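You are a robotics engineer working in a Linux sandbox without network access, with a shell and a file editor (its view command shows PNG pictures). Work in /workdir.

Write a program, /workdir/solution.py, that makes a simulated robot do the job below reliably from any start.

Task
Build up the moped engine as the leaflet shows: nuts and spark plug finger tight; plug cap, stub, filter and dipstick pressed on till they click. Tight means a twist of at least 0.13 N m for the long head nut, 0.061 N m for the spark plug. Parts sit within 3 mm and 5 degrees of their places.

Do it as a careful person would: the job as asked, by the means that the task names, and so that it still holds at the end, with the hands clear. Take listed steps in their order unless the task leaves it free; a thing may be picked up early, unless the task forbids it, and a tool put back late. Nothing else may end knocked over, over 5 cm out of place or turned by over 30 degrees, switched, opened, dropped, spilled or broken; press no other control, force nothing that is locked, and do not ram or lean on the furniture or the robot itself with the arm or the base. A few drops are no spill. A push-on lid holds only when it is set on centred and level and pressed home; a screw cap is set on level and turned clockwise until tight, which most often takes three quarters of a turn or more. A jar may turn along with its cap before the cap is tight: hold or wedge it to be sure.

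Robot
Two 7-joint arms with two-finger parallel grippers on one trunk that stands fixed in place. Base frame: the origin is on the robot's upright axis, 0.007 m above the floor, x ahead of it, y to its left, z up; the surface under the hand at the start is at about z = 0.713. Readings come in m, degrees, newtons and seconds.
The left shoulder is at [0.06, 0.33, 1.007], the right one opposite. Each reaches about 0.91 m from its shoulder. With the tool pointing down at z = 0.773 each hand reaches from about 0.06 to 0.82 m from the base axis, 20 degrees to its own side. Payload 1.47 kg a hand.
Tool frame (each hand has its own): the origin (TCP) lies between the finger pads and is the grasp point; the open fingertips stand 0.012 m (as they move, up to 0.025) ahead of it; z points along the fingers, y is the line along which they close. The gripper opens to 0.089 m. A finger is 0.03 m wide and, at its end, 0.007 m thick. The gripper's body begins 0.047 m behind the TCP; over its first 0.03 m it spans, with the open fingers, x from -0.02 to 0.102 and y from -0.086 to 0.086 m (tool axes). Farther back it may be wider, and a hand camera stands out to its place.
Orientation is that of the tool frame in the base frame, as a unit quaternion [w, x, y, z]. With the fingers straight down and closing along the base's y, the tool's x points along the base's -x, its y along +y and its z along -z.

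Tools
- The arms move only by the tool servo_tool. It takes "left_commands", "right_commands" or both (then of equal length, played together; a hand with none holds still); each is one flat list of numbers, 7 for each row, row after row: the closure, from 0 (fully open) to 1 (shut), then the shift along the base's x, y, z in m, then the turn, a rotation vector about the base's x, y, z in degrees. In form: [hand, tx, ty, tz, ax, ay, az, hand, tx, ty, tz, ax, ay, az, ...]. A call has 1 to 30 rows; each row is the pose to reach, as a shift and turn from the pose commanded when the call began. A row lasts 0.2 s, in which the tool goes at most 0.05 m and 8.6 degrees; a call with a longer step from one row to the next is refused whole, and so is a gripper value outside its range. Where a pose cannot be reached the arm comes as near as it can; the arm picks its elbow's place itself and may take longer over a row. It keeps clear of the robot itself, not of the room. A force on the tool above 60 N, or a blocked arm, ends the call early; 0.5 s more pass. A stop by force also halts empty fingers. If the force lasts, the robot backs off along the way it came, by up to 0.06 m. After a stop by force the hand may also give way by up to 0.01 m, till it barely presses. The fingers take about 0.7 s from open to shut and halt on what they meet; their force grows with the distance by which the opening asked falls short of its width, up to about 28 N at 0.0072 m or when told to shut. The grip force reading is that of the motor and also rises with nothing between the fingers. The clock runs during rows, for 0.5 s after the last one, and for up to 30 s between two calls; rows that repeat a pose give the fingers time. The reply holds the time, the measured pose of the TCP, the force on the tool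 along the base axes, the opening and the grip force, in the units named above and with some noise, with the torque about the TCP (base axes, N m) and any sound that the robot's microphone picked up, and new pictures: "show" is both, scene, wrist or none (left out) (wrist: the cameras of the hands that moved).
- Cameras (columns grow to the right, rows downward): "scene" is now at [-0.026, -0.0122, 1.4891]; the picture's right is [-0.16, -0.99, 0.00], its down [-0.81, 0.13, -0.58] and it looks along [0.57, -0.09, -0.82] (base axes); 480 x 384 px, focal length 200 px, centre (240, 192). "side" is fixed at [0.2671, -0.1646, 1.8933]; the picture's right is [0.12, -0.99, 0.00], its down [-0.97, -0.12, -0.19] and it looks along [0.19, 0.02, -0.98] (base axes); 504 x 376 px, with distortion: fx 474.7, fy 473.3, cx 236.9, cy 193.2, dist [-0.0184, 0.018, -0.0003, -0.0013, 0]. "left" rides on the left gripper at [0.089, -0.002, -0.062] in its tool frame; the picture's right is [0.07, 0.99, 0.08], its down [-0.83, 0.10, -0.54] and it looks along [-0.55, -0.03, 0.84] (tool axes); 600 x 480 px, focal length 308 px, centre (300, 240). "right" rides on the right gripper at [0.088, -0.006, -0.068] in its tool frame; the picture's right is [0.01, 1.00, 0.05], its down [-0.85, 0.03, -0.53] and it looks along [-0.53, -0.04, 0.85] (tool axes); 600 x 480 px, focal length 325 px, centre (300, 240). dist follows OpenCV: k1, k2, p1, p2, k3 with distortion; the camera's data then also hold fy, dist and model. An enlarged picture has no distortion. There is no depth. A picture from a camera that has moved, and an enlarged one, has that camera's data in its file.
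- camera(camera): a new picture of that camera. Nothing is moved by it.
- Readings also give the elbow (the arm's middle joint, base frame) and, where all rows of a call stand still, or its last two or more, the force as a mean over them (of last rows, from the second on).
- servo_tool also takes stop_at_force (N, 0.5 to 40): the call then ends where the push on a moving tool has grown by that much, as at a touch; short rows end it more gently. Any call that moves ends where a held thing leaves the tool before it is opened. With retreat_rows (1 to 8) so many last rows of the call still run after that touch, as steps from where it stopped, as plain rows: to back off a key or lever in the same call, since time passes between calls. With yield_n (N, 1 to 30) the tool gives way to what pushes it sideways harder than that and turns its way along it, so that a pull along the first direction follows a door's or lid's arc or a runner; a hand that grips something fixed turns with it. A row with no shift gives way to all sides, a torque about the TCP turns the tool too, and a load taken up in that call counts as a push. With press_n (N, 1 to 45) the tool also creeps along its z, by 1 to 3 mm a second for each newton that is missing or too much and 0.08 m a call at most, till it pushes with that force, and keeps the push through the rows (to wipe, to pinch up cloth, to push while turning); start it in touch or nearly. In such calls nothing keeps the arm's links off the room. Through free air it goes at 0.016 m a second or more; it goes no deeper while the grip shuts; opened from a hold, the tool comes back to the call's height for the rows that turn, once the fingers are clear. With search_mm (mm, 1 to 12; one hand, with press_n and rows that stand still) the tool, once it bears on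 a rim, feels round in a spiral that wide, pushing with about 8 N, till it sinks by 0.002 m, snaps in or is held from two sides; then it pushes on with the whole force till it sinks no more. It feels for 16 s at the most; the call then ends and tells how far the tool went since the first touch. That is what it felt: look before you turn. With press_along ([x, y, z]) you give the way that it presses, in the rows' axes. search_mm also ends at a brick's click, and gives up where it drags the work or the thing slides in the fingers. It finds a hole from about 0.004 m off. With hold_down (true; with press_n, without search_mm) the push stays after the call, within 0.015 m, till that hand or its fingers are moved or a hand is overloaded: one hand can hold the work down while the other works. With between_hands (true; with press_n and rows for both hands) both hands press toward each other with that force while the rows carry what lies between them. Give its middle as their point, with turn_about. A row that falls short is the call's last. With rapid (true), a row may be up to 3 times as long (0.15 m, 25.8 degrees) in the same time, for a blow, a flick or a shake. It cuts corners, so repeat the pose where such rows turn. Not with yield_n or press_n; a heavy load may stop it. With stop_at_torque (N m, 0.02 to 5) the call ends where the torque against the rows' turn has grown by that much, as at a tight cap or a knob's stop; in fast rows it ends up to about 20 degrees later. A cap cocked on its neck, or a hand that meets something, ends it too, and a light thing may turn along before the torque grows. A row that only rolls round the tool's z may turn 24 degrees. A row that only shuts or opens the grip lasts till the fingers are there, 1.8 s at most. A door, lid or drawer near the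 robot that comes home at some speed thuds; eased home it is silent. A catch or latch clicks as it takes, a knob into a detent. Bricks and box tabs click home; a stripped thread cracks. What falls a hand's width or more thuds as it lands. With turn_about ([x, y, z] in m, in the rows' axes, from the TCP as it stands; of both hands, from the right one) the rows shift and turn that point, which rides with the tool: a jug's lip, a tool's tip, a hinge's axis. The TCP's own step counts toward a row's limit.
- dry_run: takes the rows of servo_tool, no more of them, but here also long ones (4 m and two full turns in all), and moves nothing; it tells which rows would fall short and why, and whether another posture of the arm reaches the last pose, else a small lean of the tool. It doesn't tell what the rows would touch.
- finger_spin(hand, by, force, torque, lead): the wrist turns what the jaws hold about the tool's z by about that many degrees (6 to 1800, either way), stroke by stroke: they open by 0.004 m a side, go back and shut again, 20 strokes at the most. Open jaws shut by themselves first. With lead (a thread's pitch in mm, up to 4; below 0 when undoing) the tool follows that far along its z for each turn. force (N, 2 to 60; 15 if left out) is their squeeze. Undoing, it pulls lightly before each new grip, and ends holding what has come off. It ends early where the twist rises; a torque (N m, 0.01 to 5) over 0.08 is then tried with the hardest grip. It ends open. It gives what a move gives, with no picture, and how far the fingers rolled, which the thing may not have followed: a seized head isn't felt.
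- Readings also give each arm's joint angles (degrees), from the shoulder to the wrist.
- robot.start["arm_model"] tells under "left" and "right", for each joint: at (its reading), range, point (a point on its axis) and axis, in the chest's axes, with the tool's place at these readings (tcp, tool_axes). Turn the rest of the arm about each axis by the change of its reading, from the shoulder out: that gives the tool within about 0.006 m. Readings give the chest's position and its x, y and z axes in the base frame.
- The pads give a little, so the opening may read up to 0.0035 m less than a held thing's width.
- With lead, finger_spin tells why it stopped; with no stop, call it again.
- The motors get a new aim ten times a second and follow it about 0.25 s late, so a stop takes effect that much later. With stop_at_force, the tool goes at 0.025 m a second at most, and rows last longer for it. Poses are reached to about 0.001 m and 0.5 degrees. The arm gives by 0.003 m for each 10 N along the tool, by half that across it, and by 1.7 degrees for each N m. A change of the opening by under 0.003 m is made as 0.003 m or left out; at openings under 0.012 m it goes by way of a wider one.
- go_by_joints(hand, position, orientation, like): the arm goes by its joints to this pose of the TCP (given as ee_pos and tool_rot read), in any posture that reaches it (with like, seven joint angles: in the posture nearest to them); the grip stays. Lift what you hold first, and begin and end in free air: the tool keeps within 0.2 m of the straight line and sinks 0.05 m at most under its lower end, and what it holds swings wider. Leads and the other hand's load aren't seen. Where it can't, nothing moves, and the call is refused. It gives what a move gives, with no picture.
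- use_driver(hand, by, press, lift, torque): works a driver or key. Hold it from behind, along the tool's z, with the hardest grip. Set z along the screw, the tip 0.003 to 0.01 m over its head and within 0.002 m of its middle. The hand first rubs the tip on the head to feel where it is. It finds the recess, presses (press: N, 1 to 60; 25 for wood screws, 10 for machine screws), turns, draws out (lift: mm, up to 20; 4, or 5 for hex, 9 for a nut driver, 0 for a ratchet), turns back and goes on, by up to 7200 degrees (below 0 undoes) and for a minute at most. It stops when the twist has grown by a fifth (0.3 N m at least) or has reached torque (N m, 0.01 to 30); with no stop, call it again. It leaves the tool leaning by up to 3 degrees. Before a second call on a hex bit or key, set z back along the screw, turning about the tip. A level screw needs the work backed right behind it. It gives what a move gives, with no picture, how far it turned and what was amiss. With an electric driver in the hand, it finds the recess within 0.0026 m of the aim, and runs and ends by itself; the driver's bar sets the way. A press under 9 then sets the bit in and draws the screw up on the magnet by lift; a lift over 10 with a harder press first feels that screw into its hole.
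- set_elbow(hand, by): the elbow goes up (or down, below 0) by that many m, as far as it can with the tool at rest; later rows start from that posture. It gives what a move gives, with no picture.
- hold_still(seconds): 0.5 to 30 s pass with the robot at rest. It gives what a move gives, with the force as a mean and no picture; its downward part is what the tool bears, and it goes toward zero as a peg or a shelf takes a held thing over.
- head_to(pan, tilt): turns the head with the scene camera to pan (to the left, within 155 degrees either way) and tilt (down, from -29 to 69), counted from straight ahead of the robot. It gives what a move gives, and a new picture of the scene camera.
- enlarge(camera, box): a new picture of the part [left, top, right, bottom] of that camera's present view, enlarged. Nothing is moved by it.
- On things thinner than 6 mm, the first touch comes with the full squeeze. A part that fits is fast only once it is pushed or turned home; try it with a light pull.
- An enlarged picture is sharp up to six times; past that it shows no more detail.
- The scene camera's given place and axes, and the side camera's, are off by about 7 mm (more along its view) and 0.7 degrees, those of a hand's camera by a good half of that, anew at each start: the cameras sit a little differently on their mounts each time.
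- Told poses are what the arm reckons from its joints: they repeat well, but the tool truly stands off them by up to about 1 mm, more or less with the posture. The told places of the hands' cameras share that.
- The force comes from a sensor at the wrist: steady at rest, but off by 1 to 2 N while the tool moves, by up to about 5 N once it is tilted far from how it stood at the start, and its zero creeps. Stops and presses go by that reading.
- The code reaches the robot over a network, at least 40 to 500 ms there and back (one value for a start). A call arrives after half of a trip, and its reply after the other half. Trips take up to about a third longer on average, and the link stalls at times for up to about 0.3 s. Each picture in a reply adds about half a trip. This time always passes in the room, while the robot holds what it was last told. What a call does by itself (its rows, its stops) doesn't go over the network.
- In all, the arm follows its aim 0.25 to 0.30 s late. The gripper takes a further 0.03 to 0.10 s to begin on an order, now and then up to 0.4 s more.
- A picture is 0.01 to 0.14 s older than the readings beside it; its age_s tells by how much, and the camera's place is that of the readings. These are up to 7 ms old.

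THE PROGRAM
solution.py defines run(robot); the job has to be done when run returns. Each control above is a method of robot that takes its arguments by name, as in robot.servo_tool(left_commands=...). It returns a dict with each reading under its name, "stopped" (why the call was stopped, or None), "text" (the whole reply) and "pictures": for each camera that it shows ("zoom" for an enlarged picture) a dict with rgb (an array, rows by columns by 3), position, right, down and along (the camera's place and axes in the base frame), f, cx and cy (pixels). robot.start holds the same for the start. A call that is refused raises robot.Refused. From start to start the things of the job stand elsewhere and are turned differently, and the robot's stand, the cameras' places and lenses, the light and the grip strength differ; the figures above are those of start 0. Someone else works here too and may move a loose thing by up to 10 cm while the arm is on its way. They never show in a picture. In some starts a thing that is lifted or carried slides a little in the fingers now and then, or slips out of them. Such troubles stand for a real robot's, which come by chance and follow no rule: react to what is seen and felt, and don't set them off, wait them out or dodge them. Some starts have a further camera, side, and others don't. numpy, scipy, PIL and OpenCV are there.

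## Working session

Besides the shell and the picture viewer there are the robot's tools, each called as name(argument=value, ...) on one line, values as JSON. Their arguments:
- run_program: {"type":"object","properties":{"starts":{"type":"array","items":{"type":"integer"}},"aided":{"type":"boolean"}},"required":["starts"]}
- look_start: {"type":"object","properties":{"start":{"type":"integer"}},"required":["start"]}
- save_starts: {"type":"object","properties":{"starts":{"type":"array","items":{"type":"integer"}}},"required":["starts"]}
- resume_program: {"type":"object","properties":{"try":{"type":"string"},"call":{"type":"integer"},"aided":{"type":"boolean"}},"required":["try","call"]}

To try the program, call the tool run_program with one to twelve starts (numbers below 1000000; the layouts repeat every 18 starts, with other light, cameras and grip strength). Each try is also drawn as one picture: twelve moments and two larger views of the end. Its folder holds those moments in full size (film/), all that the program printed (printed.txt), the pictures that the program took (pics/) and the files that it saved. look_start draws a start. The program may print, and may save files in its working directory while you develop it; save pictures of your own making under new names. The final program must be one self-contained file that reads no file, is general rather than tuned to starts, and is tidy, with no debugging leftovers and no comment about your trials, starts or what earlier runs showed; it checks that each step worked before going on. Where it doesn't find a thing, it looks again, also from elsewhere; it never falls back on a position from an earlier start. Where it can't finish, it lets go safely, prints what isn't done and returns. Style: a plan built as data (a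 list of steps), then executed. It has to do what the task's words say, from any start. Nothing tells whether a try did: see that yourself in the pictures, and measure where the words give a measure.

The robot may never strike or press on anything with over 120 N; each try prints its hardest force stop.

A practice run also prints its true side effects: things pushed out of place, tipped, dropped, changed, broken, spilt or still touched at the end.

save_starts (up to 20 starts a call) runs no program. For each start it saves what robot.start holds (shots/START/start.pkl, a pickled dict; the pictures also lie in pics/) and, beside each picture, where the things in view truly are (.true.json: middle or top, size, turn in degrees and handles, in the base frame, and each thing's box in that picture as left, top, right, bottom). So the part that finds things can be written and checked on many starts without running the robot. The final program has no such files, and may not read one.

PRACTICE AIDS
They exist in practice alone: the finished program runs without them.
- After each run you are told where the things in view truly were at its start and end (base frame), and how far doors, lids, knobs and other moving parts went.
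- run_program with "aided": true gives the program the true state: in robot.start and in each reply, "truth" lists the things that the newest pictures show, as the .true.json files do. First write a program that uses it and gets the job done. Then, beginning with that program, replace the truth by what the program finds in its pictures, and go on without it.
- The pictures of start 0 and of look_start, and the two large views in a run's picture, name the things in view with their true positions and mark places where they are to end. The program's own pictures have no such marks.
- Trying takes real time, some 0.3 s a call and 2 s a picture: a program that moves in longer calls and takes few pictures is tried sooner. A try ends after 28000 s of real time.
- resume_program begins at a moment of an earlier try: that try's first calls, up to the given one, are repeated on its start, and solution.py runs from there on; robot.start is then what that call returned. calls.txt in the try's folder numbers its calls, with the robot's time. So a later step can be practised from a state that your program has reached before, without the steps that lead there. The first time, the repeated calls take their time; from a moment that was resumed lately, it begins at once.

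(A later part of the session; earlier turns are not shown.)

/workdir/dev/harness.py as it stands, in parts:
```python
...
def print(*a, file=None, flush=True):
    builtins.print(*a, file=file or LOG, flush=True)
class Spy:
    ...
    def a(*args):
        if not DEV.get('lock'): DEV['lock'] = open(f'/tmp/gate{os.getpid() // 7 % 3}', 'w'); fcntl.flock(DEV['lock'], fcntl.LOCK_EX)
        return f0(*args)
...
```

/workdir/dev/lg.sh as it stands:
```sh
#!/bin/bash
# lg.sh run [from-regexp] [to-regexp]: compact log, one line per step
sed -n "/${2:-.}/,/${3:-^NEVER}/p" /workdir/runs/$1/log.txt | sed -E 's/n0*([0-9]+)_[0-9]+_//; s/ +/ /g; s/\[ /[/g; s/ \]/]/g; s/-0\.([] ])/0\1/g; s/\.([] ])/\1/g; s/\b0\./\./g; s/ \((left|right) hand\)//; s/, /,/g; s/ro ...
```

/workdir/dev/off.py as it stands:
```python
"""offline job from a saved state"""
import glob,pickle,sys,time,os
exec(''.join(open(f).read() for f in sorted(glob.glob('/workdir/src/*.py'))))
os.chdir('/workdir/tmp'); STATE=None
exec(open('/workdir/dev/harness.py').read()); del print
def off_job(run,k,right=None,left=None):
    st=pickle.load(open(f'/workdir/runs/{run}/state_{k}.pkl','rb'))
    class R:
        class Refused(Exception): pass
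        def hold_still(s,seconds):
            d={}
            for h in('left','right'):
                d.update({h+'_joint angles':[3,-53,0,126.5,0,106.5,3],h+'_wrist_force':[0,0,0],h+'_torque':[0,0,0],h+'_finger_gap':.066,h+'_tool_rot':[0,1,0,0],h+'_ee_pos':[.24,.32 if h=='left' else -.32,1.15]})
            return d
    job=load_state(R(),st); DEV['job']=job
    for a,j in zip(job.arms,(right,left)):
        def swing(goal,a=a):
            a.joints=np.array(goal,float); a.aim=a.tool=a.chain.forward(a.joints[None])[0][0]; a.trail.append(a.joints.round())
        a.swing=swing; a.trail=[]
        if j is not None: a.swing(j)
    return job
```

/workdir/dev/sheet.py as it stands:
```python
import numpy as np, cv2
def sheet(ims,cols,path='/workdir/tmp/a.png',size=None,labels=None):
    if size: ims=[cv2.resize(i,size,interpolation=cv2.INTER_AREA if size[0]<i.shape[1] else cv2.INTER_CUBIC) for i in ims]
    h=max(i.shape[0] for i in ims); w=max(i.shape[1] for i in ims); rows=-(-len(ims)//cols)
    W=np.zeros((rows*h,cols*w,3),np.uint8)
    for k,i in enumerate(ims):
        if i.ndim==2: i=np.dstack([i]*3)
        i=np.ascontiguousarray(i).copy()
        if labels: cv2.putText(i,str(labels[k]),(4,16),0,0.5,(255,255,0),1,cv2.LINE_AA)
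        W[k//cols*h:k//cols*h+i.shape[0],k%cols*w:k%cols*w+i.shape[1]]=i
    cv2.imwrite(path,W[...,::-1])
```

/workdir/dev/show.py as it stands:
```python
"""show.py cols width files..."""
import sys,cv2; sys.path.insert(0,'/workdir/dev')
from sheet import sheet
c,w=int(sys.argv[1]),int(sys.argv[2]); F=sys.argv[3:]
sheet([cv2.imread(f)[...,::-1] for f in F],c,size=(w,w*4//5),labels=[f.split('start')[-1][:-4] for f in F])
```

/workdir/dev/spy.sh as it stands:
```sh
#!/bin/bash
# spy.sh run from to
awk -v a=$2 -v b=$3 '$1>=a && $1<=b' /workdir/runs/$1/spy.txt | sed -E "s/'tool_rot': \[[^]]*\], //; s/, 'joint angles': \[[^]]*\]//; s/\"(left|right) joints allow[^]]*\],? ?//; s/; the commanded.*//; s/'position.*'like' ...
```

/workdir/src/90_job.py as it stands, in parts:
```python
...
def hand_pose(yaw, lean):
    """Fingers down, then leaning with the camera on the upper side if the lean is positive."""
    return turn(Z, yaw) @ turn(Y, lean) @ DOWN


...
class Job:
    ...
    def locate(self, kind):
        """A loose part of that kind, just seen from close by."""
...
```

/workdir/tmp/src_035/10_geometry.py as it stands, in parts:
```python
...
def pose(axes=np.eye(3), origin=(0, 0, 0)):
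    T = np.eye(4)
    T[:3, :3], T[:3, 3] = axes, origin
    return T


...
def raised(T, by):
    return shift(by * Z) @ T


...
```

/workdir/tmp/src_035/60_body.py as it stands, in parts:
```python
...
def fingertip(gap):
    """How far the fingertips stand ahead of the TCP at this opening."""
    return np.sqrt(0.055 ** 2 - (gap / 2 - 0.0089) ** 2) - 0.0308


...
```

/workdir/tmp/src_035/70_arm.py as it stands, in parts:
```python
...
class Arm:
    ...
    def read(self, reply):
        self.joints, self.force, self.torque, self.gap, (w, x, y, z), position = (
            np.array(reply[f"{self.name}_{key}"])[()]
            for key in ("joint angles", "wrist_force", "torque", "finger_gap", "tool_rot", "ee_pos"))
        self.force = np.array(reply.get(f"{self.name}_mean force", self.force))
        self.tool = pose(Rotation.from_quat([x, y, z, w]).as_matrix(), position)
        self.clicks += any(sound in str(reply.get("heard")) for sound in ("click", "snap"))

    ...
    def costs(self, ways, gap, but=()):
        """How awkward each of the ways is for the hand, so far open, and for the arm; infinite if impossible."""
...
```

```bash
cd /workdir && cat dev/sv.py; cat > tmp/r1.py <<'E'
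exec(open('/workdir/dev/off.py').read())
import re
seen={}
for d in sorted(glob.glob('/workdir/runs/0[23]*_start*/state_0.pkl')):
    run=d.split('/')[-2]; n=int(run.split('start')[1]); seen[n]=run
for n,run in sorted(seen.items(), key=lambda x:x[0]%18):
    try: job=off_job(run,0)
    except Exception as e: continue
    b=job.bench; out=[]
    b.parts=[]
    for h in (225,265,276,312):
        ways=[[raised(b.engine.pose,h*b.size+fingertip(0.01))@hand_pose(yaw,0)] for yaw in range(0,360,30)]
        out.append(round(min(a.costs(ways,0.01).min() for a in job.arms),2))
    p=b.engine.pose[:3,3]
    print(n%18,n,p.round(3),round(np.hypot(p[0]-.06,abs(p[1])-.33),3),round(b.size/MM,3),np.array(out))
E
OMP_NUM_THREADS=1 python tmp/r1.py
```

```text
"""survey views and bench of a run"""
exec(open('/workdir/dev/off.py').read())
import json
KINDS={k.name:k for k in globals().values() if isinstance(k,Kind)}
TRUE={'base gasket':'base gasket','cylinder barrel':'finned cylinder barrel','copper head gasket':'copper head gasket','cylinder head':'cylinder head','washer':'thick washer','head nut':'long head nut','spark plug':'spark plug','plug cap':'spark plug cap','intake stub':'intake stub','air filter':'air filter','dipstick':'oil dipstick','drilled block':'drilled wooden block','wooden cube':'dipstick block','peg board':'washer peg board','gasket rest':'gasket rest'}
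def pic(f):
    d=json.load(open(f)); d['rgb']=cv2.imread(f[:-5]+'.png')[...,::-1].copy(); return d
def run_views(run,job,files):
    V=[]
    for f in files:
        a=job.arms['left' in os.path.basename(f)]; p=pic(f)
        V.append(View(p,told_pose(p)@a.fix,[Thing(finger_shape(FULL_GAP),told_pose(p)@inv(a.mount))]))
    return V
def survey_of(run):
    job=off_job(run,0); F=sorted(glob.glob(f'/workdir/runs/{run}/pics/*.json'),key=lambda f:int(os.path.basename(f).split('_')[0]))
    F=F[:min(k for k,f in enumerate(F) if 'zoom' in f)]
    return job,run_views(run,job,[f for f in F if ('left' in f or 'right' in f) and '/000_' not in f])
def truth_of(run):
    s=int(run.split('start')[1])%18+18
    return pickle.load(open('/workdir/data/truths.pkl','rb'))[s]
RUNS=[r.split('/')[-2] for r in sorted(glob.glob('/workdir/runs/0*/state_0.pkl')) if r.split('/')[-2]>'025']
0 18 [ 0.539 -0.061  0.713] 0.55 1.042 [0.05 0.05 0.06 0.07]
0 36 [ 0.538 -0.06   0.712] 0.549 1.042 [0.05 0.05 0.06 0.07]
0 54 [ 0.538 -0.061  0.713] 0.548 1.043 [0.05 0.05 0.06 0.07]
0 72 [ 0.538 -0.06   0.714] 0.55 1.042 [0.05 0.05 0.06 0.08]
1 37 [0.428 0.033 0.716] 0.473 1.04 [0.04 0.03 0.03 0.03]
1 55 [0.428 0.033 0.715] 0.473 1.04 [0.04 0.03 0.03 0.03]
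1 73 [0.428 0.033 0.716] 0.473 1.039 [0.04 0.03 0.03 0.03]
2 38 [0.483 0.118 0.724] 0.473 1.014 [0.04 0.03 0.03 0.03]
3 21 [0.468 0.225 0.715] 0.421 1.012 [0.03 0.03 0.03 0.03]
3 39 [0.468 0.226 0.714] 0.421 1.015 [0.03 0.03 0.03 0.03]
3 57 [0.467 0.226 0.714] 0.42 1.012 [0.03 0.03 0.03 0.03]
3 75 [0.467 0.225 0.716] 0.421 1.014 [0.03 0.03 0.03 0.03]
4 40 [0.594 0.103 0.719] 0.58 0.937 [0.06 0.07 0.08 0.1 ]
4 58 [0.594 0.104 0.719] 0.58 0.934 [0.06 0.07 0.08 0.1 ]
4 76 [0.595 0.103 0.72 ] 0.581 0.937 [0.06 0.08 0.08 0.1 ]
5 23 [0.489 0.167 0.717] 0.459 0.943 [0.03 0.03 0.03 0.03]
5 41 [0.49  0.165 0.717] 0.461 0.945 [0.03 0.03 0.03 0.03]
5 59 [0.49  0.165 0.718] 0.46 0.946 [0.03 0.03 0.03 0.03]
5 77 [0.489 0.165 0.718] 0.46 0.946 [0.03 0.03 0.03 0.03]
6 24 [0.503 0.128 0.713] 0.487 1.025 [0.04 0.04 0.04 0.04]
7 25 [ 0.576 -0.027  0.729] 0.599 1.027 [0.1  0.13 0.15 0.22]
8 44 [0.537 0.13  0.723] 0.517 1.024 [0.04 0.04 0.04 0.05]
9 45 [0.631 0.008 0.724] 0.655 0.999 [0.28 0.43 0.49  inf]
9 63 [0.632 0.008 0.726] 0.657 0.997 [0.3  0.45 0.52  inf]
9 81 [0.632 0.007 0.725] 0.657 0.999 [0.3  0.46 0.54  inf]
10 46 [0.627 0.033 0.72 ] 0.641 0.94 [0.18 0.24 0.26 0.38]
10 64 [0.627 0.032 0.719] 0.64 0.938 [0.18 0.24 0.26 0.38]
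10 82 [0.628 0.034 0.72 ] 0.641 0.94 [0.18 0.24 0.27 0.39]
11 29 [0.502 0.067 0.718] 0.514 0.955 [0.04 0.04 0.04 0.04]
12 48 [0.489 0.073 0.715] 0.5 0.943 [0.04 0.04 0.04 0.04]
12 66 [0.49  0.072 0.716] 0.501 0.944 [0.04 0.04 0.04 0.04]
12 84 [0.49  0.072 0.717] 0.502 0.947 [0.04 0.04 0.04 0.04]
13 31 [0.551 0.058 0.716] 0.561 0.968 [0.05 0.06 0.06 0.08]
13 49 [0.551 0.059 0.719] 0.561 0.961 [0.05 0.06 0.06 0.08]
13 67 [0.551 0.058 0.718] 0.561 0.963 [0.05 0.06 0.06 0.08]
15 33 [ 0.498 -0.033  0.713] 0.529 1.015 [0.04 0.04 0.04 0.05]
16 34 [ 0.52  -0.002  0.727] 0.565 0.93 [0.05 0.06 0.06 0.08]
17 89 [ 0.444 -0.012  0.722] 0.499 1.057 [0.04 0.04 0.04 0.04]
```

```bash
cd /workdir && dev/spy.sh 035_start73 448 452 300; dev/spy.sh 035_start73 466 469 300;  dev/spy.sh 035_start73 514 518 300; awk '$1==451' runs/035_start73/spy.txt | grep -o "'joint angles[^]]*]"; dev/lg.sh 035_start81 "STEP 10" "STEP 12" | cut -c1-2600
```

```text
448 1326.7 go_by_joints hand: left : [61.511 50.81 0.0 78.691 -52.543 56.331 113.741] -> ee_pos: [0.4908 -0.1927 0.7888] F: [0.9 0.0 -0.7] torque: [-0.01 0.06 0.07] gap: 0.0248 gf: 0.0 
449 1326.7 enlarge camera: left box: [220.03 223.78 342.42 321.7] ->  4.90 times; it has an f cx and cy of its own: 
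450 1328.9 stop_at_force: 15 left: ([0.7228 0.0184 0.0069 -0.022 0.0114 0.0988 -0.0625] 6) -> ee_pos: [0.5094 -0.1864 0.7674] F: [0.8 -1.2 -0.7] torque: [0.05 0.06 0.17] gap: 0.0248 gf: 0.1 
451 1330.1 stop_at_force: 4 left: ([0.7228 0.0189 0.0069 -0.0194 0.0116 0.0386 -0.1364] 6) -> ee_pos: [0.5112 -0.1855 0.7651] F: [2.0 -1.5 -1.0] torque: [0.04 0.07 0.1] gap: 0.0244 gf: 0.0 stopped: "stopped in row 3 (left hand): force
452 1332.2 stop_at_force: 15 left: ([0.7228 -0.0208 -0.0069 0.0243 -0.1395 -0.0406 -0.1776] 7) -> ee_pos: [0.49 -0.1919 0.7902] F: [1.0 -0.1 -1.1] torque: [0.02 0.01 0.1] gap: 0.0248 gf: 0.1 
466 1366.0 stop_at_force: 15 left: ([0.7228 0.0182 0.0065 -0.0222 0.0124 -0.0046 0.0124] 6) -> ee_pos: [0.5094 -0.1863 0.768] F: [0.7 -2.6 -1.0] torque: [0.12 0.02 0.22] gap: 0.0248 gf: 0.1 
467 1367.6 stop_at_force: 4 left: ([0.7228 0.019 0.0068 -0.0196 -0.0396 -0.0135 -0.1195] 6) -> ee_pos: [0.5181 -0.1832 0.7614] F: [3.1 -2.3 -0.2] torque: [0.13 0.13 0.12] gap: 0.0244 gf: 0.0 stopped: "stopped in row 5 (left hand): force
468 1369.2 stop_at_force: 15 left: ([0.7228 -0.0274 -0.0094 0.028 0.0309 -0.0116 -0.0068] 9) -> ee_pos: [0.5161 -0.1842 0.7637] F: [3.0 -3.8 -1.5] torque: [0.12 0.08 0.2] gap: 0.0244 gf: 0.0 stopped: "stopped in row 4 (left hand): force
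469 1371.8 go_by_joints hand: left : [31.777 0.843 -1.15 101.534 -26.247 79.619 58.222] -> ee_pos: [0.5248 0.1731 1.0758] F: [0.8 -0.1 -1.0] torque: [0.04 0.09 0.09] gap: 0.0248 gf: 0.0 
514 1479.1 stop_at_force: 15 left: ([0.7228 0.0186 0.0066 -0.0222 0.0214 0.0403 -0.0128] 6) -> ee_pos: [0.5061 -0.1873 0.7672] F: [1.2 -0.4 -0.8] torque: [0.05 0.06 0.11] gap: 0.0248 gf: 0.1 
515 1481.0 stop_at_force: 4 left: ([0.7228 0.0188 0.0066 -0.0193 0.0635 0.0475 -0.022] 6) -> ee_pos: [0.5248 -0.1806 0.7478] F: [1.1 -0.3 -1.0] torque: [0.03 0.03 0.1] gap: 0.0248 gf: 0.1 
516 1482.9 stop_at_force: 3 left: ([0.7228 -0.0001 -0.0 -0.0061 0.0214 0.0403 -0.0382] 4) -> ee_pos: [0.5244 -0.1809 0.7435] F: [0.8 -0.2 -0.5] torque: [0.06 0.0 0.11] gap: 0.0248 gf: 0.5 stopped: "stopped in row 4 (left hand): force
517 1483.8 stop_at_force: 15 left: ([0.7228 0.0 0.0 0.0006 0.0 0.0 0.0] 1) -> ee_pos: [0.5244 -0.181 0.7435] F: [0.7 -0.2 -0.9] torque: [0.05 -0.03 0.1] gap: 0.0248 gf: 0.1 
518 1485.3 left: ([0.9596 0.0 0.0 0.0 0.0 0.0 0.0] 1) -> ee_pos: [0.5244 -0.181 0.7445] F: [0.8 -0.3 -0.9] mean force: [0.8 -0.29 -0.97] torque: [0.04 -0.01 0.09] gap: 0.0155 gf: 28.3 
'joint angles': [60.1, 54.4, -1.0, 76.5, -53.0, 54.0, 113.6]

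STEP 10 head nut call 661 t 1585.3 real 1931;locate .71 [-1 .6 0];plan ((2.48),'right',0,90);aside 90 0 .2 right 10;hover .70;[671] F;gripped 14.7 [-.1 .4 -.4];grip .80 [.2 -.2 -.3] [.2 .7 0];grip .85 [0 -.2 .3] [.1 0 -.1];[679] F;locate .49 [2.1 2.1 0];again .85 [2.1 1.7 6.2];lies 89.9 6.2;plan ((.83),'right',54,36);hover .83;[692] F;!fingers did not get the head nut.;locate .84 [-.3 .3 0];again .83 [-.4 .3 0];lies 90.2 6.2;plan ((.84),'right',54,36);hover .83;[704] F;!fingers did not get the head nut.;locate .10 [7.2 6.2 0];again .00 [1.9 0 -.6];lies 90.0 5.7;leads [((.62),([.49 ,-.276,.732])),((.39),([.443,-.12 ,.732])),((.29),([.467,-.057,.732]))];locate .52 [.3 .4 0];again .85 [.4 .2 6];lies 90.0 6.0;plan ((.83),'right',54,36);hover .83;[731] F;!fingers did not get the head nut.;locate .89 [-.6 2.4 0];again .64 [-.7 2.4 -1.7];lies 89.7 4.3;plan ((.82),'right',54,36);hover .70;gripped 14.7 [.4 .3 .7];grip .77 [.3 .2 -1.8] [.3 .6 -.2];engine .47 [-.8 -1.1 -1.4];[755] F;low 1.5 felt [-.2 -.1 6.1];grip .79 [-.1 -.1 -.2] [-.6 .2 -.8];engine .62 [0 -.1 .4];after .59 [.3 .5 4.7] .1;[765] 1210.0;[766] TIGHT | 958.0;spun [-.8 .8 -2.6];engine .59 [-.5 -.4 .4];after .66 [-.2 .9 .5] .5;
STEP 11 head nut call 769 t 1906.1 real 2247;locate .66 [-3.8 -9.4 0];plan ((1.34),'left',54,36);aside 90 0 .26 right 10;hover .43;gripped 13.1 [1.3 -.5 2.9];grip .41 [-.4 -.3 2.2] [0 -1.2 -.1];grip .41 [-.6 0 .7] [-.5 -.7 1];[785] F;locate .19 [7 -5.9 0];again .32 [-9.1 -1.8 8.1];lies 87.2 7.2;leads [((.45),([.467,-.342,.732])),((.35),([.484,-.372,.732])),((.13),([.481,-.042,.732]))];locate .80 [-.8 .2 0];plan ((.91),'right',54,36);hover .78;[810] F;!fingers did not get the head nut.;locate .79 [.2 -.4 0];again .75 [.2 -.4 1.3];lies 90.6 1.5;plan ((.95),'right',54,37);hover .73;[822] F;!fingers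 did not get the head nut.;locate .81 [0 -.1 0];again .70 [0 -.1 1.5];lies 90.3 1.6;plan ((.93),'right',54,36);hover .75;[834] F;!fingers did not get the head nut.;locate .80 [.1 -.4 0];again .18 [3 3.1 11.5];lies 86.6 10.8;leads [((.16),([.462,-.025,.732])),((.11),([.473,-.177,.725])),((.09),([.387,-.05 ,.725]))];leads [((.36),([.467,-.34 ,.732])),((.1),([.697,-.111,.737])),((.05),([.455,-.026,.732]))];locate .76 [.7 -1.2 0];again .76 [1 -1.4 1.3];lies 90.9 1.2;plan ((1.03),'right',42,49);hover .76;[902] F;!fingers did not get the head nut.;locate .78 [.4 -.1 0];again .77 [.3 -.1 1];lies 90.6 1.2;plan ((.95),'right',54,37);hover .73;[914] F;!fingers did not get the head nut.;locate .72 [.8 -.4 0];again .69 [1 -.7 .6];lies 90.2 .9;plan ((.98),'right',54,36);hover .74;[926] F;!fingers did not get the head nut.;locate .78 [1.1 -.3 0];again .67 [.9 .1 1.6];lies 89.9 1.8;plan ((.97),'right',54,36);hover .73;[943] F;gripped 14.7 [.6 -.2 .7];grip .69 [.2 .3 -.8] [.3 .3 .3];engine .50 [-.4 1.6 -1.3];[953] F;low .5 felt [-.2 .2 12.5];grip .68 [-.1 0 .1] [0 -.1 0];[955] SANK | went: [-.0011,.0003,-.0068];searched [-1.1 .2 6];engine .53 [-.8 .4 -.4];after .63 [.4 .7 5.3] .1;[964] 1190.0;[965] TIGHT | 1021.0;spun [.9 .1 -4.4];engine .53 [1.2 -1.1 -.8];after .58 [.4 .6 2] .7;
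STEP 12 spark plug call 968 t 2436.2 real 2719;
```

```bash
cd /workdir && dev/lg.sh 035_start81 "STEP 3" "STEP 7" | cut -c1-3300; dev/lg.sh 035_start82 "STEP 7" "STEP 9" | cut -c1-2600
```

```text
STEP 3 cylinder head call 180 t 396.2 real 610;locate .90 [-.3 .5 0];plan ((.32),'left',10,10);hover .00;!cylinder head has been moved.;locate .03 [-.3 -1.5 0];again .05 [-16.1 15.9 9.8];lies 1.1 9.0;leads [((.09),([.724,.455,.725])),((.09),([.567,-.144,.725])),((.07),([.391,-.055,.725]))];leads [((.64),([.753,.455,.725])),((.07),([.449,-.199,.725])),((.04),([.69 ,-.15 ,.725]))];locate .89 [-.2 -.1 0];again .85 [-.2 0 .2];lies .5 -.1;plan ((.48),'left',20,20);hover .89;gripped 60.1 [-.1 -.7 -.3];[254] the held thing left the tool;!cylinder head slipped out.;[256] stopped: the held thing left the tool;locate .90 [-3 2.8 0];again .86 [-3.1 2.7 .1];lies .4 .1;plan ((.62),'left',10,10);hover .83;gripped 60.1 [.1 .3 .5];grip .75 [.3 -1 -.6] [-.2 0 .3];engine .79 [-.4 -.1 .5];[280] F;low -3.5 felt [.1 -.2 37.2];grip .79 [0 -.2 0] [-.1 0 -.1];[282] went: [.0001,-.0002,-.0014];searched [-.2 -.5 -1.4];engine .64 [-1.2 .3 .8];after .66 [-.1 -.9 -.9] .5;[288] F;eased [.4 -.7 1.3];engine .51 [-1.2 .5 .8];after .66 [0 -.9 -.9] .4;
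STEP 4 washer call 291 t 612.3 real 884;locate .84 [0 1.8 0];plan ((.17),'left',10,10);hover .80;gripped 15.7 [-.2 -.3 0];grip .87 [.6 .5 .4] [0 2.2 -.1];engine .67 [-.1 -.3 .8];[310] F;low 9.5 felt [0 .3 15.2];grip .79 [.1 .5 0] [0 0 -.1];[312] SANK | went: [-.0015,.0006,-.0053];searched [-1.9 1.3 9.5];engine .66 [-.2 -.5 .6];after .74 [-.8 1 .2] .3;
STEP 5 washer call 315 t 646.1 real 928;locate .86 [.3 .1 0];plan ((.4),'left',10,10);hover .66;gripped 15.2 [.1 .3 .6];grip .82 [-.5 .4 -.6] [0 .8 0];engine .69 [-.1 -.2 .9];low 8.5 felt [.1 -.3 8.7];grip .84 [.1 .3 -.2] [-.2 .3 0];engine .69 [-.2 -.3 .5];after .66 [.8 .3 -.9] .7;
STEP 6 washer call 338 t 677.3 real 972;locate .00 [-.4 .1 0];again .02 [-2.8 5 .4];lies 90.9 10.8;leads [((.41),([.469,-.169,.73])),((.09),([.504,-.341,.73])),((.0),([.454,-.091,.725]))];locate .12 [1.1 -5.7 0];again .45 [-3.3 -4.9 -2];lies 93.1 -2.7;plan None;aside 90 0 .46 right 10;hover .20;!washer has been moved.;locate .61 [-.4 1 0];again .62 [-5.5 -9.6 4.8];lies 85.9 4.8;plan None;aside 90 0 .58 left 54;hover .44;[380] F;gripped 4.0 [-.4 .2 4.7];!fingers did not get the washer.;locate .64 [3.1 5.4 0];again .56 [1.7 9.1 1.1];lies 92.0 6.0;plan None;aside 90 0 .31 right 10;hover .05;!washer has been moved.;locate .59 [.7 -4 0];again .43 [-3.8 -.7 3.1];lies 88.6 9.1;plan None;aside 90 0 .21 right 10;hover .11;!washer has been moved.;locate .65 [4.1 -3.6 0];again .53 [.6 -.3 -2.5];lies 88.7 6.6;plan None;aside 90 0 .23 left 10;hover .16;!washer has been moved.;locate .66 [-5.4 -1.1 0];again .55 [-6.5 -14.9 -.4];lies 87.2 6.1;plan None;aside 90 0 .18 left 0;hover .16;!washer has been moved.;locate .65 [3.4 1.5 0];again .44 [9.2 11.9 -2.1];lies 86.9 4.0;plan None;aside 90 0 .17 right 10;hover .16;!washer has been moved.;locate .65 [2.2 .5 0];again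 .50 [-6.7 -10.7 6];lies 91.0 10.0;plan None;aside 90 0 .23 left 10;hover .20;!washer has been moved.;locate .31 [-5.3 -1.3 0];again .49 [5.7 1.7 -1.1];lies 95.4 8.8;plan None;aside 90 0 .21 left 10;hover .26;!washer has been moved.;locate .53 [2.4 7.8 0];again .55 [-7.7 -3.1 -5.9];lies 91.3 3.0;plan None;aside 90 0 .11 left 10;hover .22;!washer has been moved.;locate .51 [-7.3 -6 0];again .39 [10.6 10.9 -7.3];lies 98.3 -4.4;leads [((.68),([.525,.251,.73])),((.64),([.545,.296,.73])),((.3),([.474,-.297,.73]))];locate .18 [-1.9 -8.4 0];again .82 [-3.3 -8.2 10.3];lies 4.2 14.7;plan ((.29),'left',7,10);hover .74;gripped 14.4 [.1 -.3 -.6];grip .71 [.5 0 0] [.1 -2.1 0];engine .61 [-.1 .1 1.3];low 10.5 felt [0 -.8 10.7];grip .67 [0 .3 0] [.2 -.1 0];engine .58 [-.1 -.6 .4];after .66 [-.8 -.1 -1.1] .4;
STEP 7 washer call 516 t 1045.3 real 1316;

STEP 7 washer call 272 t 507.1 real 816;leads [((.56),([.409,.297,.725])),((.0),([.644,-.242,.72])),((.0),([.484,-.005,.72]))];locate .14 [8.5 -5.3 0];again .46 [2.2 -4.2 3.6];lies 92.1 3.2;plan None;aside 90 0 .21 left 10;hover .16;!washer has been moved.;locate .37 [2.1 .2 0];again .46 [1.2 -8.1 1.4];lies 93.7 4.6;plan None;aside 90 0 .2 left 10;hover .15;!washer has been moved.;locate .00 [1.8 4.6 0];again .00 [-8.8 -2.6 2.2];lies 90.9 6.9;leads [((.4),([.442,.14 ,.727])),((.34),([.411,.303,.727])),((.32),([.502,-.045,.727]))];locate .47 [-8.3 1.4 0];again .50 [2.3 5.5 2];lies 92.2 1.9;plan None;aside 90 0 .1 left 10;hover .14;!washer has been moved.;locate .29 [-3.6 -1.3 0];again .42 [-3.1 2.5 10.2];lies 99.3 10.1;leads [((.45),([.481,-.282,.736])),((.37),([.477,-.296,.725])),((.36),([.688,-.371,.736]))];locate .90 [-.6 -1.1 0];again .83 [-.6 -1.4 -.8];lies 3.9 14.7;plan ((.23),'right',7,10);hover .77;gripped 15.7 [.1 0 .3];[359] stopped: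 the held thing left the tool | heard: thud;!washer slipped out.;locate .00 [-8.5 -1 0];again .00 [-10.8 3.3 15.8];lies 89.3 10.8;leads [((.77),([.624,-.153,.72])),((.46),([.412,.308,.72])),((.35),([.441,.151,.72]))];locate .79 [-.5 .3 0];again .71 [-.6 .1 -1.2];lies 4.1 -1.7;plan ((.29),'right',6,10);hover .85;[397] F;gripped 15.3 [-.3 -.2 -.8];grip .81 [-.1 -.3 .9] [-.4 6.4 0];engine .63 [.3 .8 .1];[407] F;low .5 felt [-.1 .5 15];grip .71 [.1 -.1 -.3] [0 -3.2 -.1];[409] went: [-.001,-.0003,-.0005];searched [-1.1 -.1 -.2];engine .73 [.2 -.2 .3];after .73 [-.9 -.1 -.7] .3;
STEP 8 head nut call 412 t 766.0 real 1320;locate .88 [-.5 .2 0];plan ((1.07),'left',42,48);hover .74;[425] F;gripped 2.0 [.1 .4 -1.2];!fingers did not get the head nut.;locate .01 [-2.5 -3.8 0];again .01 [12.2 -12 6];lies 2.3 -.4;leads [((.48),([.569,-.179,.726])),((.19),([.506,-.287,.726])),((.17),([.495,-.302,.726]))];locate .84 [1 -.9 0];again .85 [1 -.9 .3];lies 90.0 .3;plan ((1.03),'left',42,48);hover .65;gripped 15.0 [.1 -.4 -1.7];[463] stopped: the held thing left the tool | heard: thud;!head nut slipped out.;locate .00 [1.2 8.4 0];again .25 [7.4 -9.8 -1.1];lies 91.1 -1.9;leads [((.66),([.723,-.154,.726])),((.58),([.785,-.362,.726])),((.5),([.708,.099,.726]))];locate .82 [-.1 -.6 0];again .80 [-.1 -.5 -1.1];lies 89.9 -1.1;plan ((2.35),'right',0,90);aside 90 0 .21 right 20;hover .82;[493] F;gripped 15.0 [-.3 .1 -.3];grip .89 [-.1 -.2 -.1] [.1 .3 -.3];grip .76 [-.2 .3 -.4] [5.1 3.1 1.4];[502] F;locate .58 [0 .3 0];again .62 [0 .4 -.1];lies 89.9 -.1;plan ((.86),'left',54,36);hover .62;[517] F;gripped 15.0 [.4 .4 -1.6];grip .77 [-.2 -.4 .1] [-.3 0 .1];engine .41 [.3 -2.4 -1.3];[527] F;low .0 felt [-.1 -.3 13.1];grip .72 [0 -.1 -.2] [.1 .1 .1];[529] SANK | went: [-.0017,.0019,-.0062];searched [-1.3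 .9 6.8];engine .59 [.5 -1.5 -1.4];after .62 [0 0 7.9] .3;[538] 1010.0;[539] 1080.0;[540] TIGHT | 259.0;spun [-.7 1.3 -5.2];engine .68 [.8 -2.1 -.3];after .68 [.4 .3 1.7] .4;
STEP 9 head nut call 543 t 1147.4 real 1661;
```

```bash
cd /workdir && python dev/show.py 4 400 $(ls runs/035_start81/n0{29,34,35,36,38,68,79,80}*{again,locate}.jpg 2>/dev/null| sort | awk 'NR!=5&&NR!=7&&NR!=8' | head -10) $(ls runs/035_start82/n0{28,29}*again.jpg | head -2)
```

```text
(no output)
```

View /workdir/tmp/a.png

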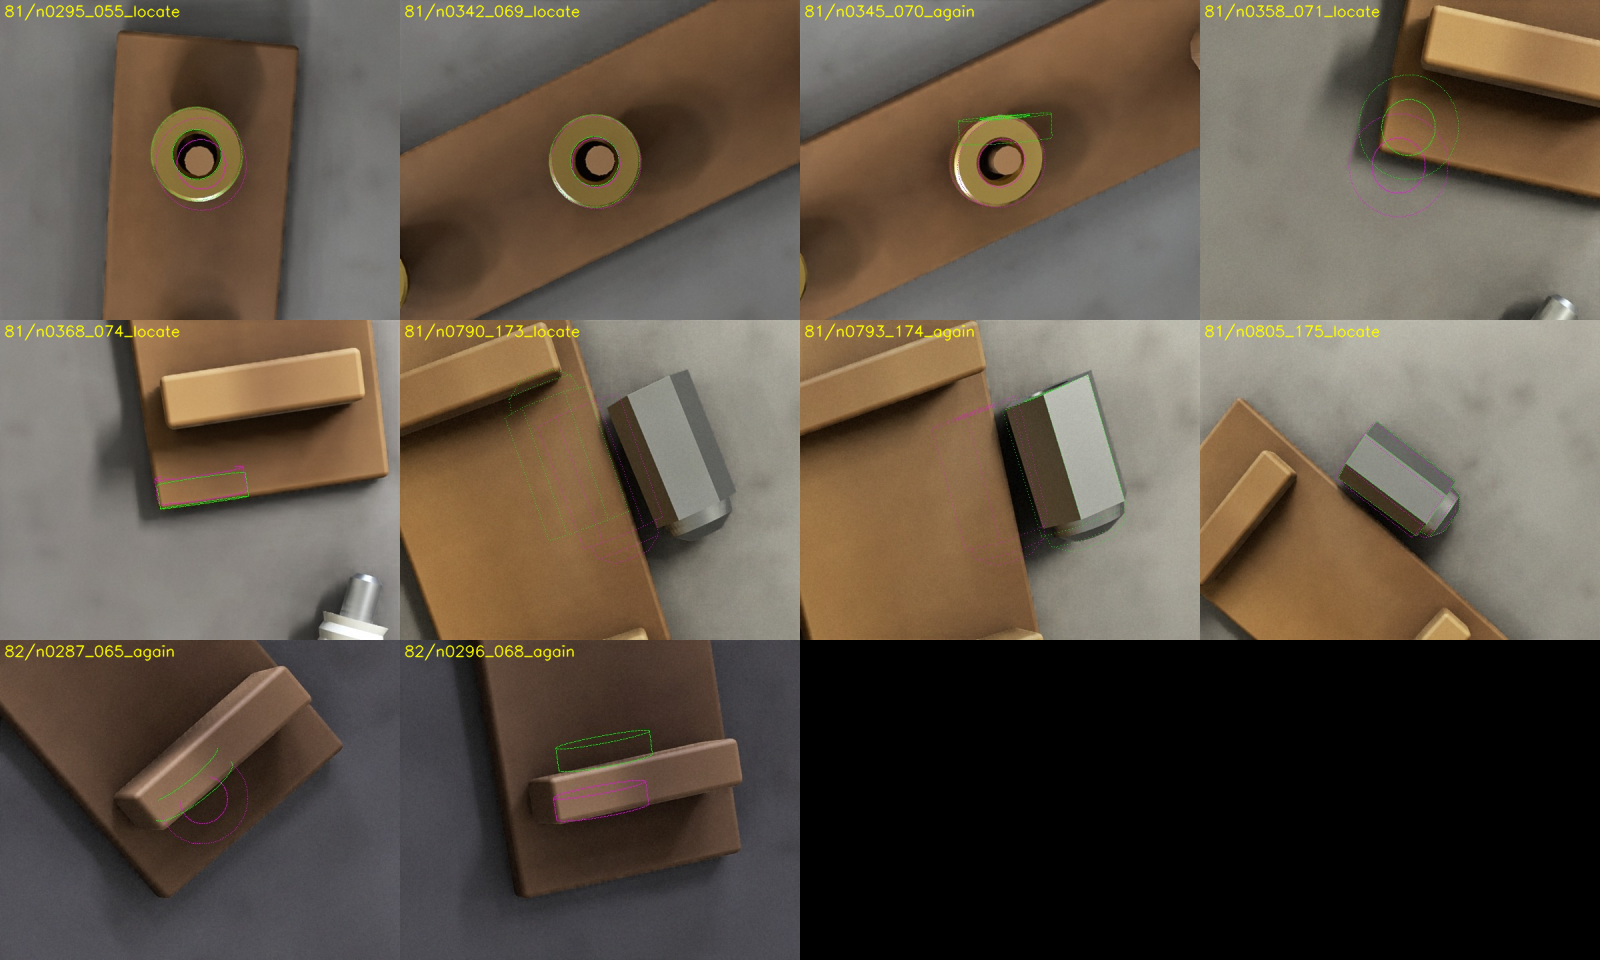

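```bash
cd /workdir && cat src/30_views.py | sed -n 1,95p; dev/lg.sh 035_start82 "STEP 4" "STEP 7" | cut -c1-420; python - <<'E'
import pickle,glob
d=pickle.load(open(glob.glob('/workdir/runs/035_start81/n0342*.pkl')[0],'rb')); print(str(d['truth'])[:700])
import collections
c=collections.Counter()
for r in sorted(glob.glob('/workdir/runs/0[23]*')):
    F=glob.glob(r+'/n*locate.pkl')
    if F: c[r.split('/')[-1][:3], bool(pickle.load(open(F[0],'rb')).get('truth'))]+=len(F)
print(c)
E
df -h /workdir | tail -1
```

```text
# ---------------------------------------------------------------- pictures

def told_pose(picture):
    axes = np.array([picture["right"], picture["down"], picture["along"]]).T
    return pose(Rotation.from_matrix(axes).as_matrix(), picture["position"])


def sample(image, pixels):
    """Image values at (column, row) positions, whatever the layout of these."""
    flat = np.nan_to_num(pixels.reshape(-1, 2) - 0.5).clip(-9, 9999).astype(np.float32)
    padded = np.pad(flat, ((0, 1024 - len(flat) % 1024), (0, 0))).reshape(-1, 1024, 2)
    values = cv2.remap(image, padded, None, cv2.INTER_LINEAR, borderMode=cv2.BORDER_REPLICATE)
    return values.reshape(-1, *image.shape[2:])[:len(flat)].reshape(pixels.shape[:-1] + image.shape[2:])


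def tones_of(colours):
    """Lightness and two colour differences, scaled so that an edge counts alike in light and shade."""
    return np.log(colours + 40) @ np.float32([[1 / 3, 1.3, 0.5], [1 / 3, -1.3, 0.5], [1 / 3, 0, -1]])


def edge_field(tones, grain=0.008):
    """Edge direction as a doubled angle, of length 1 on a clear edge and near 0 on plain ground."""
    du, dv = (cv2.Scharr(tones, cv2.CV_32F, *order, scale=1 / 32) for order in ((1, 0), (0, 1)))
    uu, vv, uv = (cv2.transform(product, np.ones((1, 3))) for product in (du * du, dv * dv, du * dv))
    power = uu + vv + max(9 * np.median((uu + vv)[::4, ::4]), grain ** 2)
    return np.dstack([(uu - vv) / power, 2 * uv / power])


class View:
    """A picture, its camera's pose, and the things that ride in front of that camera."""

    def __init__(self, picture, camera, screens=()):
        self.rgb, self.f, self.centre = picture["rgb"], picture["f"], np.array([picture["cx"], picture["cy"]])
        self.size = np.array(self.rgb.shape[1::-1])
        self.camera, self.screens, self.ground = camera, list(screens), None

    @property
    def eye(self):
        return self.camera[:3, 3]

    @property
    def lens(self):
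        """Takes an offset from the eye to homogeneous array indices."""
        return self.camera[:3, :3] @ [[self.f, 0, 0], [0, self.f, 0], [*self.centre - 0.5, 1]]

    def project(self, points):
        local = (points - self.eye) @ self.camera[:3, :3]
        return self.centre + self.f * local[..., :2] / np.maximum(local[..., 2:], 1e-3)

    def rays(self, pixels):
        return unit(np.c_[(pixels - self.centre) / self.f, np.ones(len(pixels))]) @ self.camera[:3, :3].T

    def pixel_size(self, point):
        return max((point - self.eye) @ self.camera[:3, 2], 1e-3) / self.f

    def sees(self, points, screens=()):
        pixels = self.project(points)
        seen = ((pixels > 2) & (pixels < self.size - 2)).all(1)
        for group, margin in ((self.screens, 0.6 * MM), (screens, -0.4 * MM)):
            for thing in group:
                seen[seen] = ~thing.hides(points[seen], self.eye, margin)
        return seen

    def cover(self, things):
        """A picture that is 1 on these things and 0 elsewhere."""
        mask = np.zeros(self.rgb.shape[:2], np.uint8)
        for thing in things:
            for piece in thing.shape.pieces:
                corners = self.project(apply(thing.pose, piece.reshape(-1, 3))).clip(-9999, 9999)
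                cv2.fillConvexPoly(mask, cv2.convexHull(corners.astype(np.int32)), 1)
        return mask

    def without_print(self, width):
        """This view with dark marks of up to that angular width wiped off bright ground."""
        rgb = cv2.morphologyEx(self.rgb, cv2.MORPH_CLOSE, np.ones((int(width * self.f) | 1,) * 2))
        return View(dict(rgb=rgb, f=self.f, cx=self.centre[0], cy=self.centre[1]), self.camera, self.screens)

    def flatten(self, image, cells):
        """An image of this view, laid onto a flat grid of points."""
        rows, columns = np.array(cells.shape[:2]) - 1
        origin = cells[0, 0]
        frame = np.c_[(cells[0, -1] - origin) / columns, (cells[-1, 0] - origin) / rows, origin - self.eye]
        return cv2.warpPerspective(image, self.lens.T @ frame, (columns + 1, rows + 1),
                                   flags=cv2.INTER_LINEAR | cv2.WARP_INVERSE_MAP)

    @cached_property
    def smooth(self):
        return cv2.GaussianBlur(self.rgb.astype(np.float32), (0, 0), 0.8)

    @cached_property
    def grain(self):
        return max(1.0, 2 * np.median(norm(np.diff(self.smooth[::4], axis=1), axis=2)))

    @cached_property
    def edges(self):

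STEP 4 washer call 175 t 372.9 real 677;locate .79 [-.5 -.2 0];plan ((.23),'right',10,10);hover .60;gripped 15.3 [-.2 .2 .1];grip .70 [-.6 -.3 .5] [0 1.7 0];engine .68 [.5 -.4 .1];low 8.5 felt [-.2 .3 9];grip .73 [-.5 0 .5] [0 .6 -.1];engine .68 [.4 -.5 -.4];after .74 [.2 -.1 -1] .3;
STEP 5 washer call 198 t 405.3 real 710;locate .00 [-.4 -.3 0];again .03 [-.2 -.3 -11];lies 3.4 3.7;leads [((.77),([.48 ,-.285,.736])),((.38),([.466,-.183,.725])),((.32),([.482,-.275,.725]))];locate .00 [-.2 .9 0];again .05 [-.3 .6 -6.3];lies 3.2 9.3;locate .19 [2 1.5 0];again .75 [9.5 -14.8 9.3];lies 2.1 14.0;plan ((.32),'left',9,10);hover .54;gripped 14.6 [-.1 -.3 .1];grip .77 [.4 -.3 -.6] [.4 3.6 0];engine .64 [.5
STEP 6 washer call 246 t 472.6 real 782;locate .11 [-1.3 .5 0];again .68 [-1.1 .3 -.3];lies 4.4 14.2;plan ((.2),'left',14,10);hover .63;gripped 15.7 [-.5 .2 .4];grip .64 [.5 -.3 .5] [-.7 -.4 -.2];engine .63 [1.1 -.1 .9];low 10.5 felt [-.5 -.5 10.6];grip .66 [.1 -.2 0] [-.4 0 -.1];engine .64 [1.2 -.2 -.1];after .73 [-1.2 -.4 -.5] .2;
STEP 7 washer call 272 t 507.1 real 816;
[{'name': 'base gasket', 'centre': [0.633, 0.008, 0.826], 'size': [0.068, 0.058, 0.001], 'yaw': -96.0, 'tilt': 0, 'foot_top_z': [0.825, 0.827]}, {'name': 'finned cylinder barrel', 'centre': [0.632, 0.008, 0.86], 'size': [0.096, 0.06, 0.066], 'yaw': 83.0, 'tilt': 0, 'foot_top_z': [0.827, 0.892]}, {'name': 'copper head gasket', 'centre': [0.632, 0.007, 0.893], 'size': [0.064, 0.058, 0.001], 'yaw': -97.0, 'tilt': 0, 'foot_top_z': [0.892, 0.894]}, {'name': 'cylinder head', 'centre': [0.633, 0.007, 0.91], 'size': [0.095, 0.06, 0.032], 'yaw': 83.0, 'tilt': 0, 'foot_top_z': [0.894, 0.926]}, {'name': 'thick washer', 'centre': [0.613, 0.035, 0.918], 'size': [0.016, 0.016, 0.004], 'yaw': 1.0, 'tilt': 
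Counter({('035', True): 280, ('029', True): 175, ('025', True): 128, ('027', True): 114, ('026', True): 57, ('021', True): 48, ('033', True): 18, ('032', True): 10, ('034', True): 5, ('023', True): 1})
/dev/vda        252G   12G   71G  14% /
```

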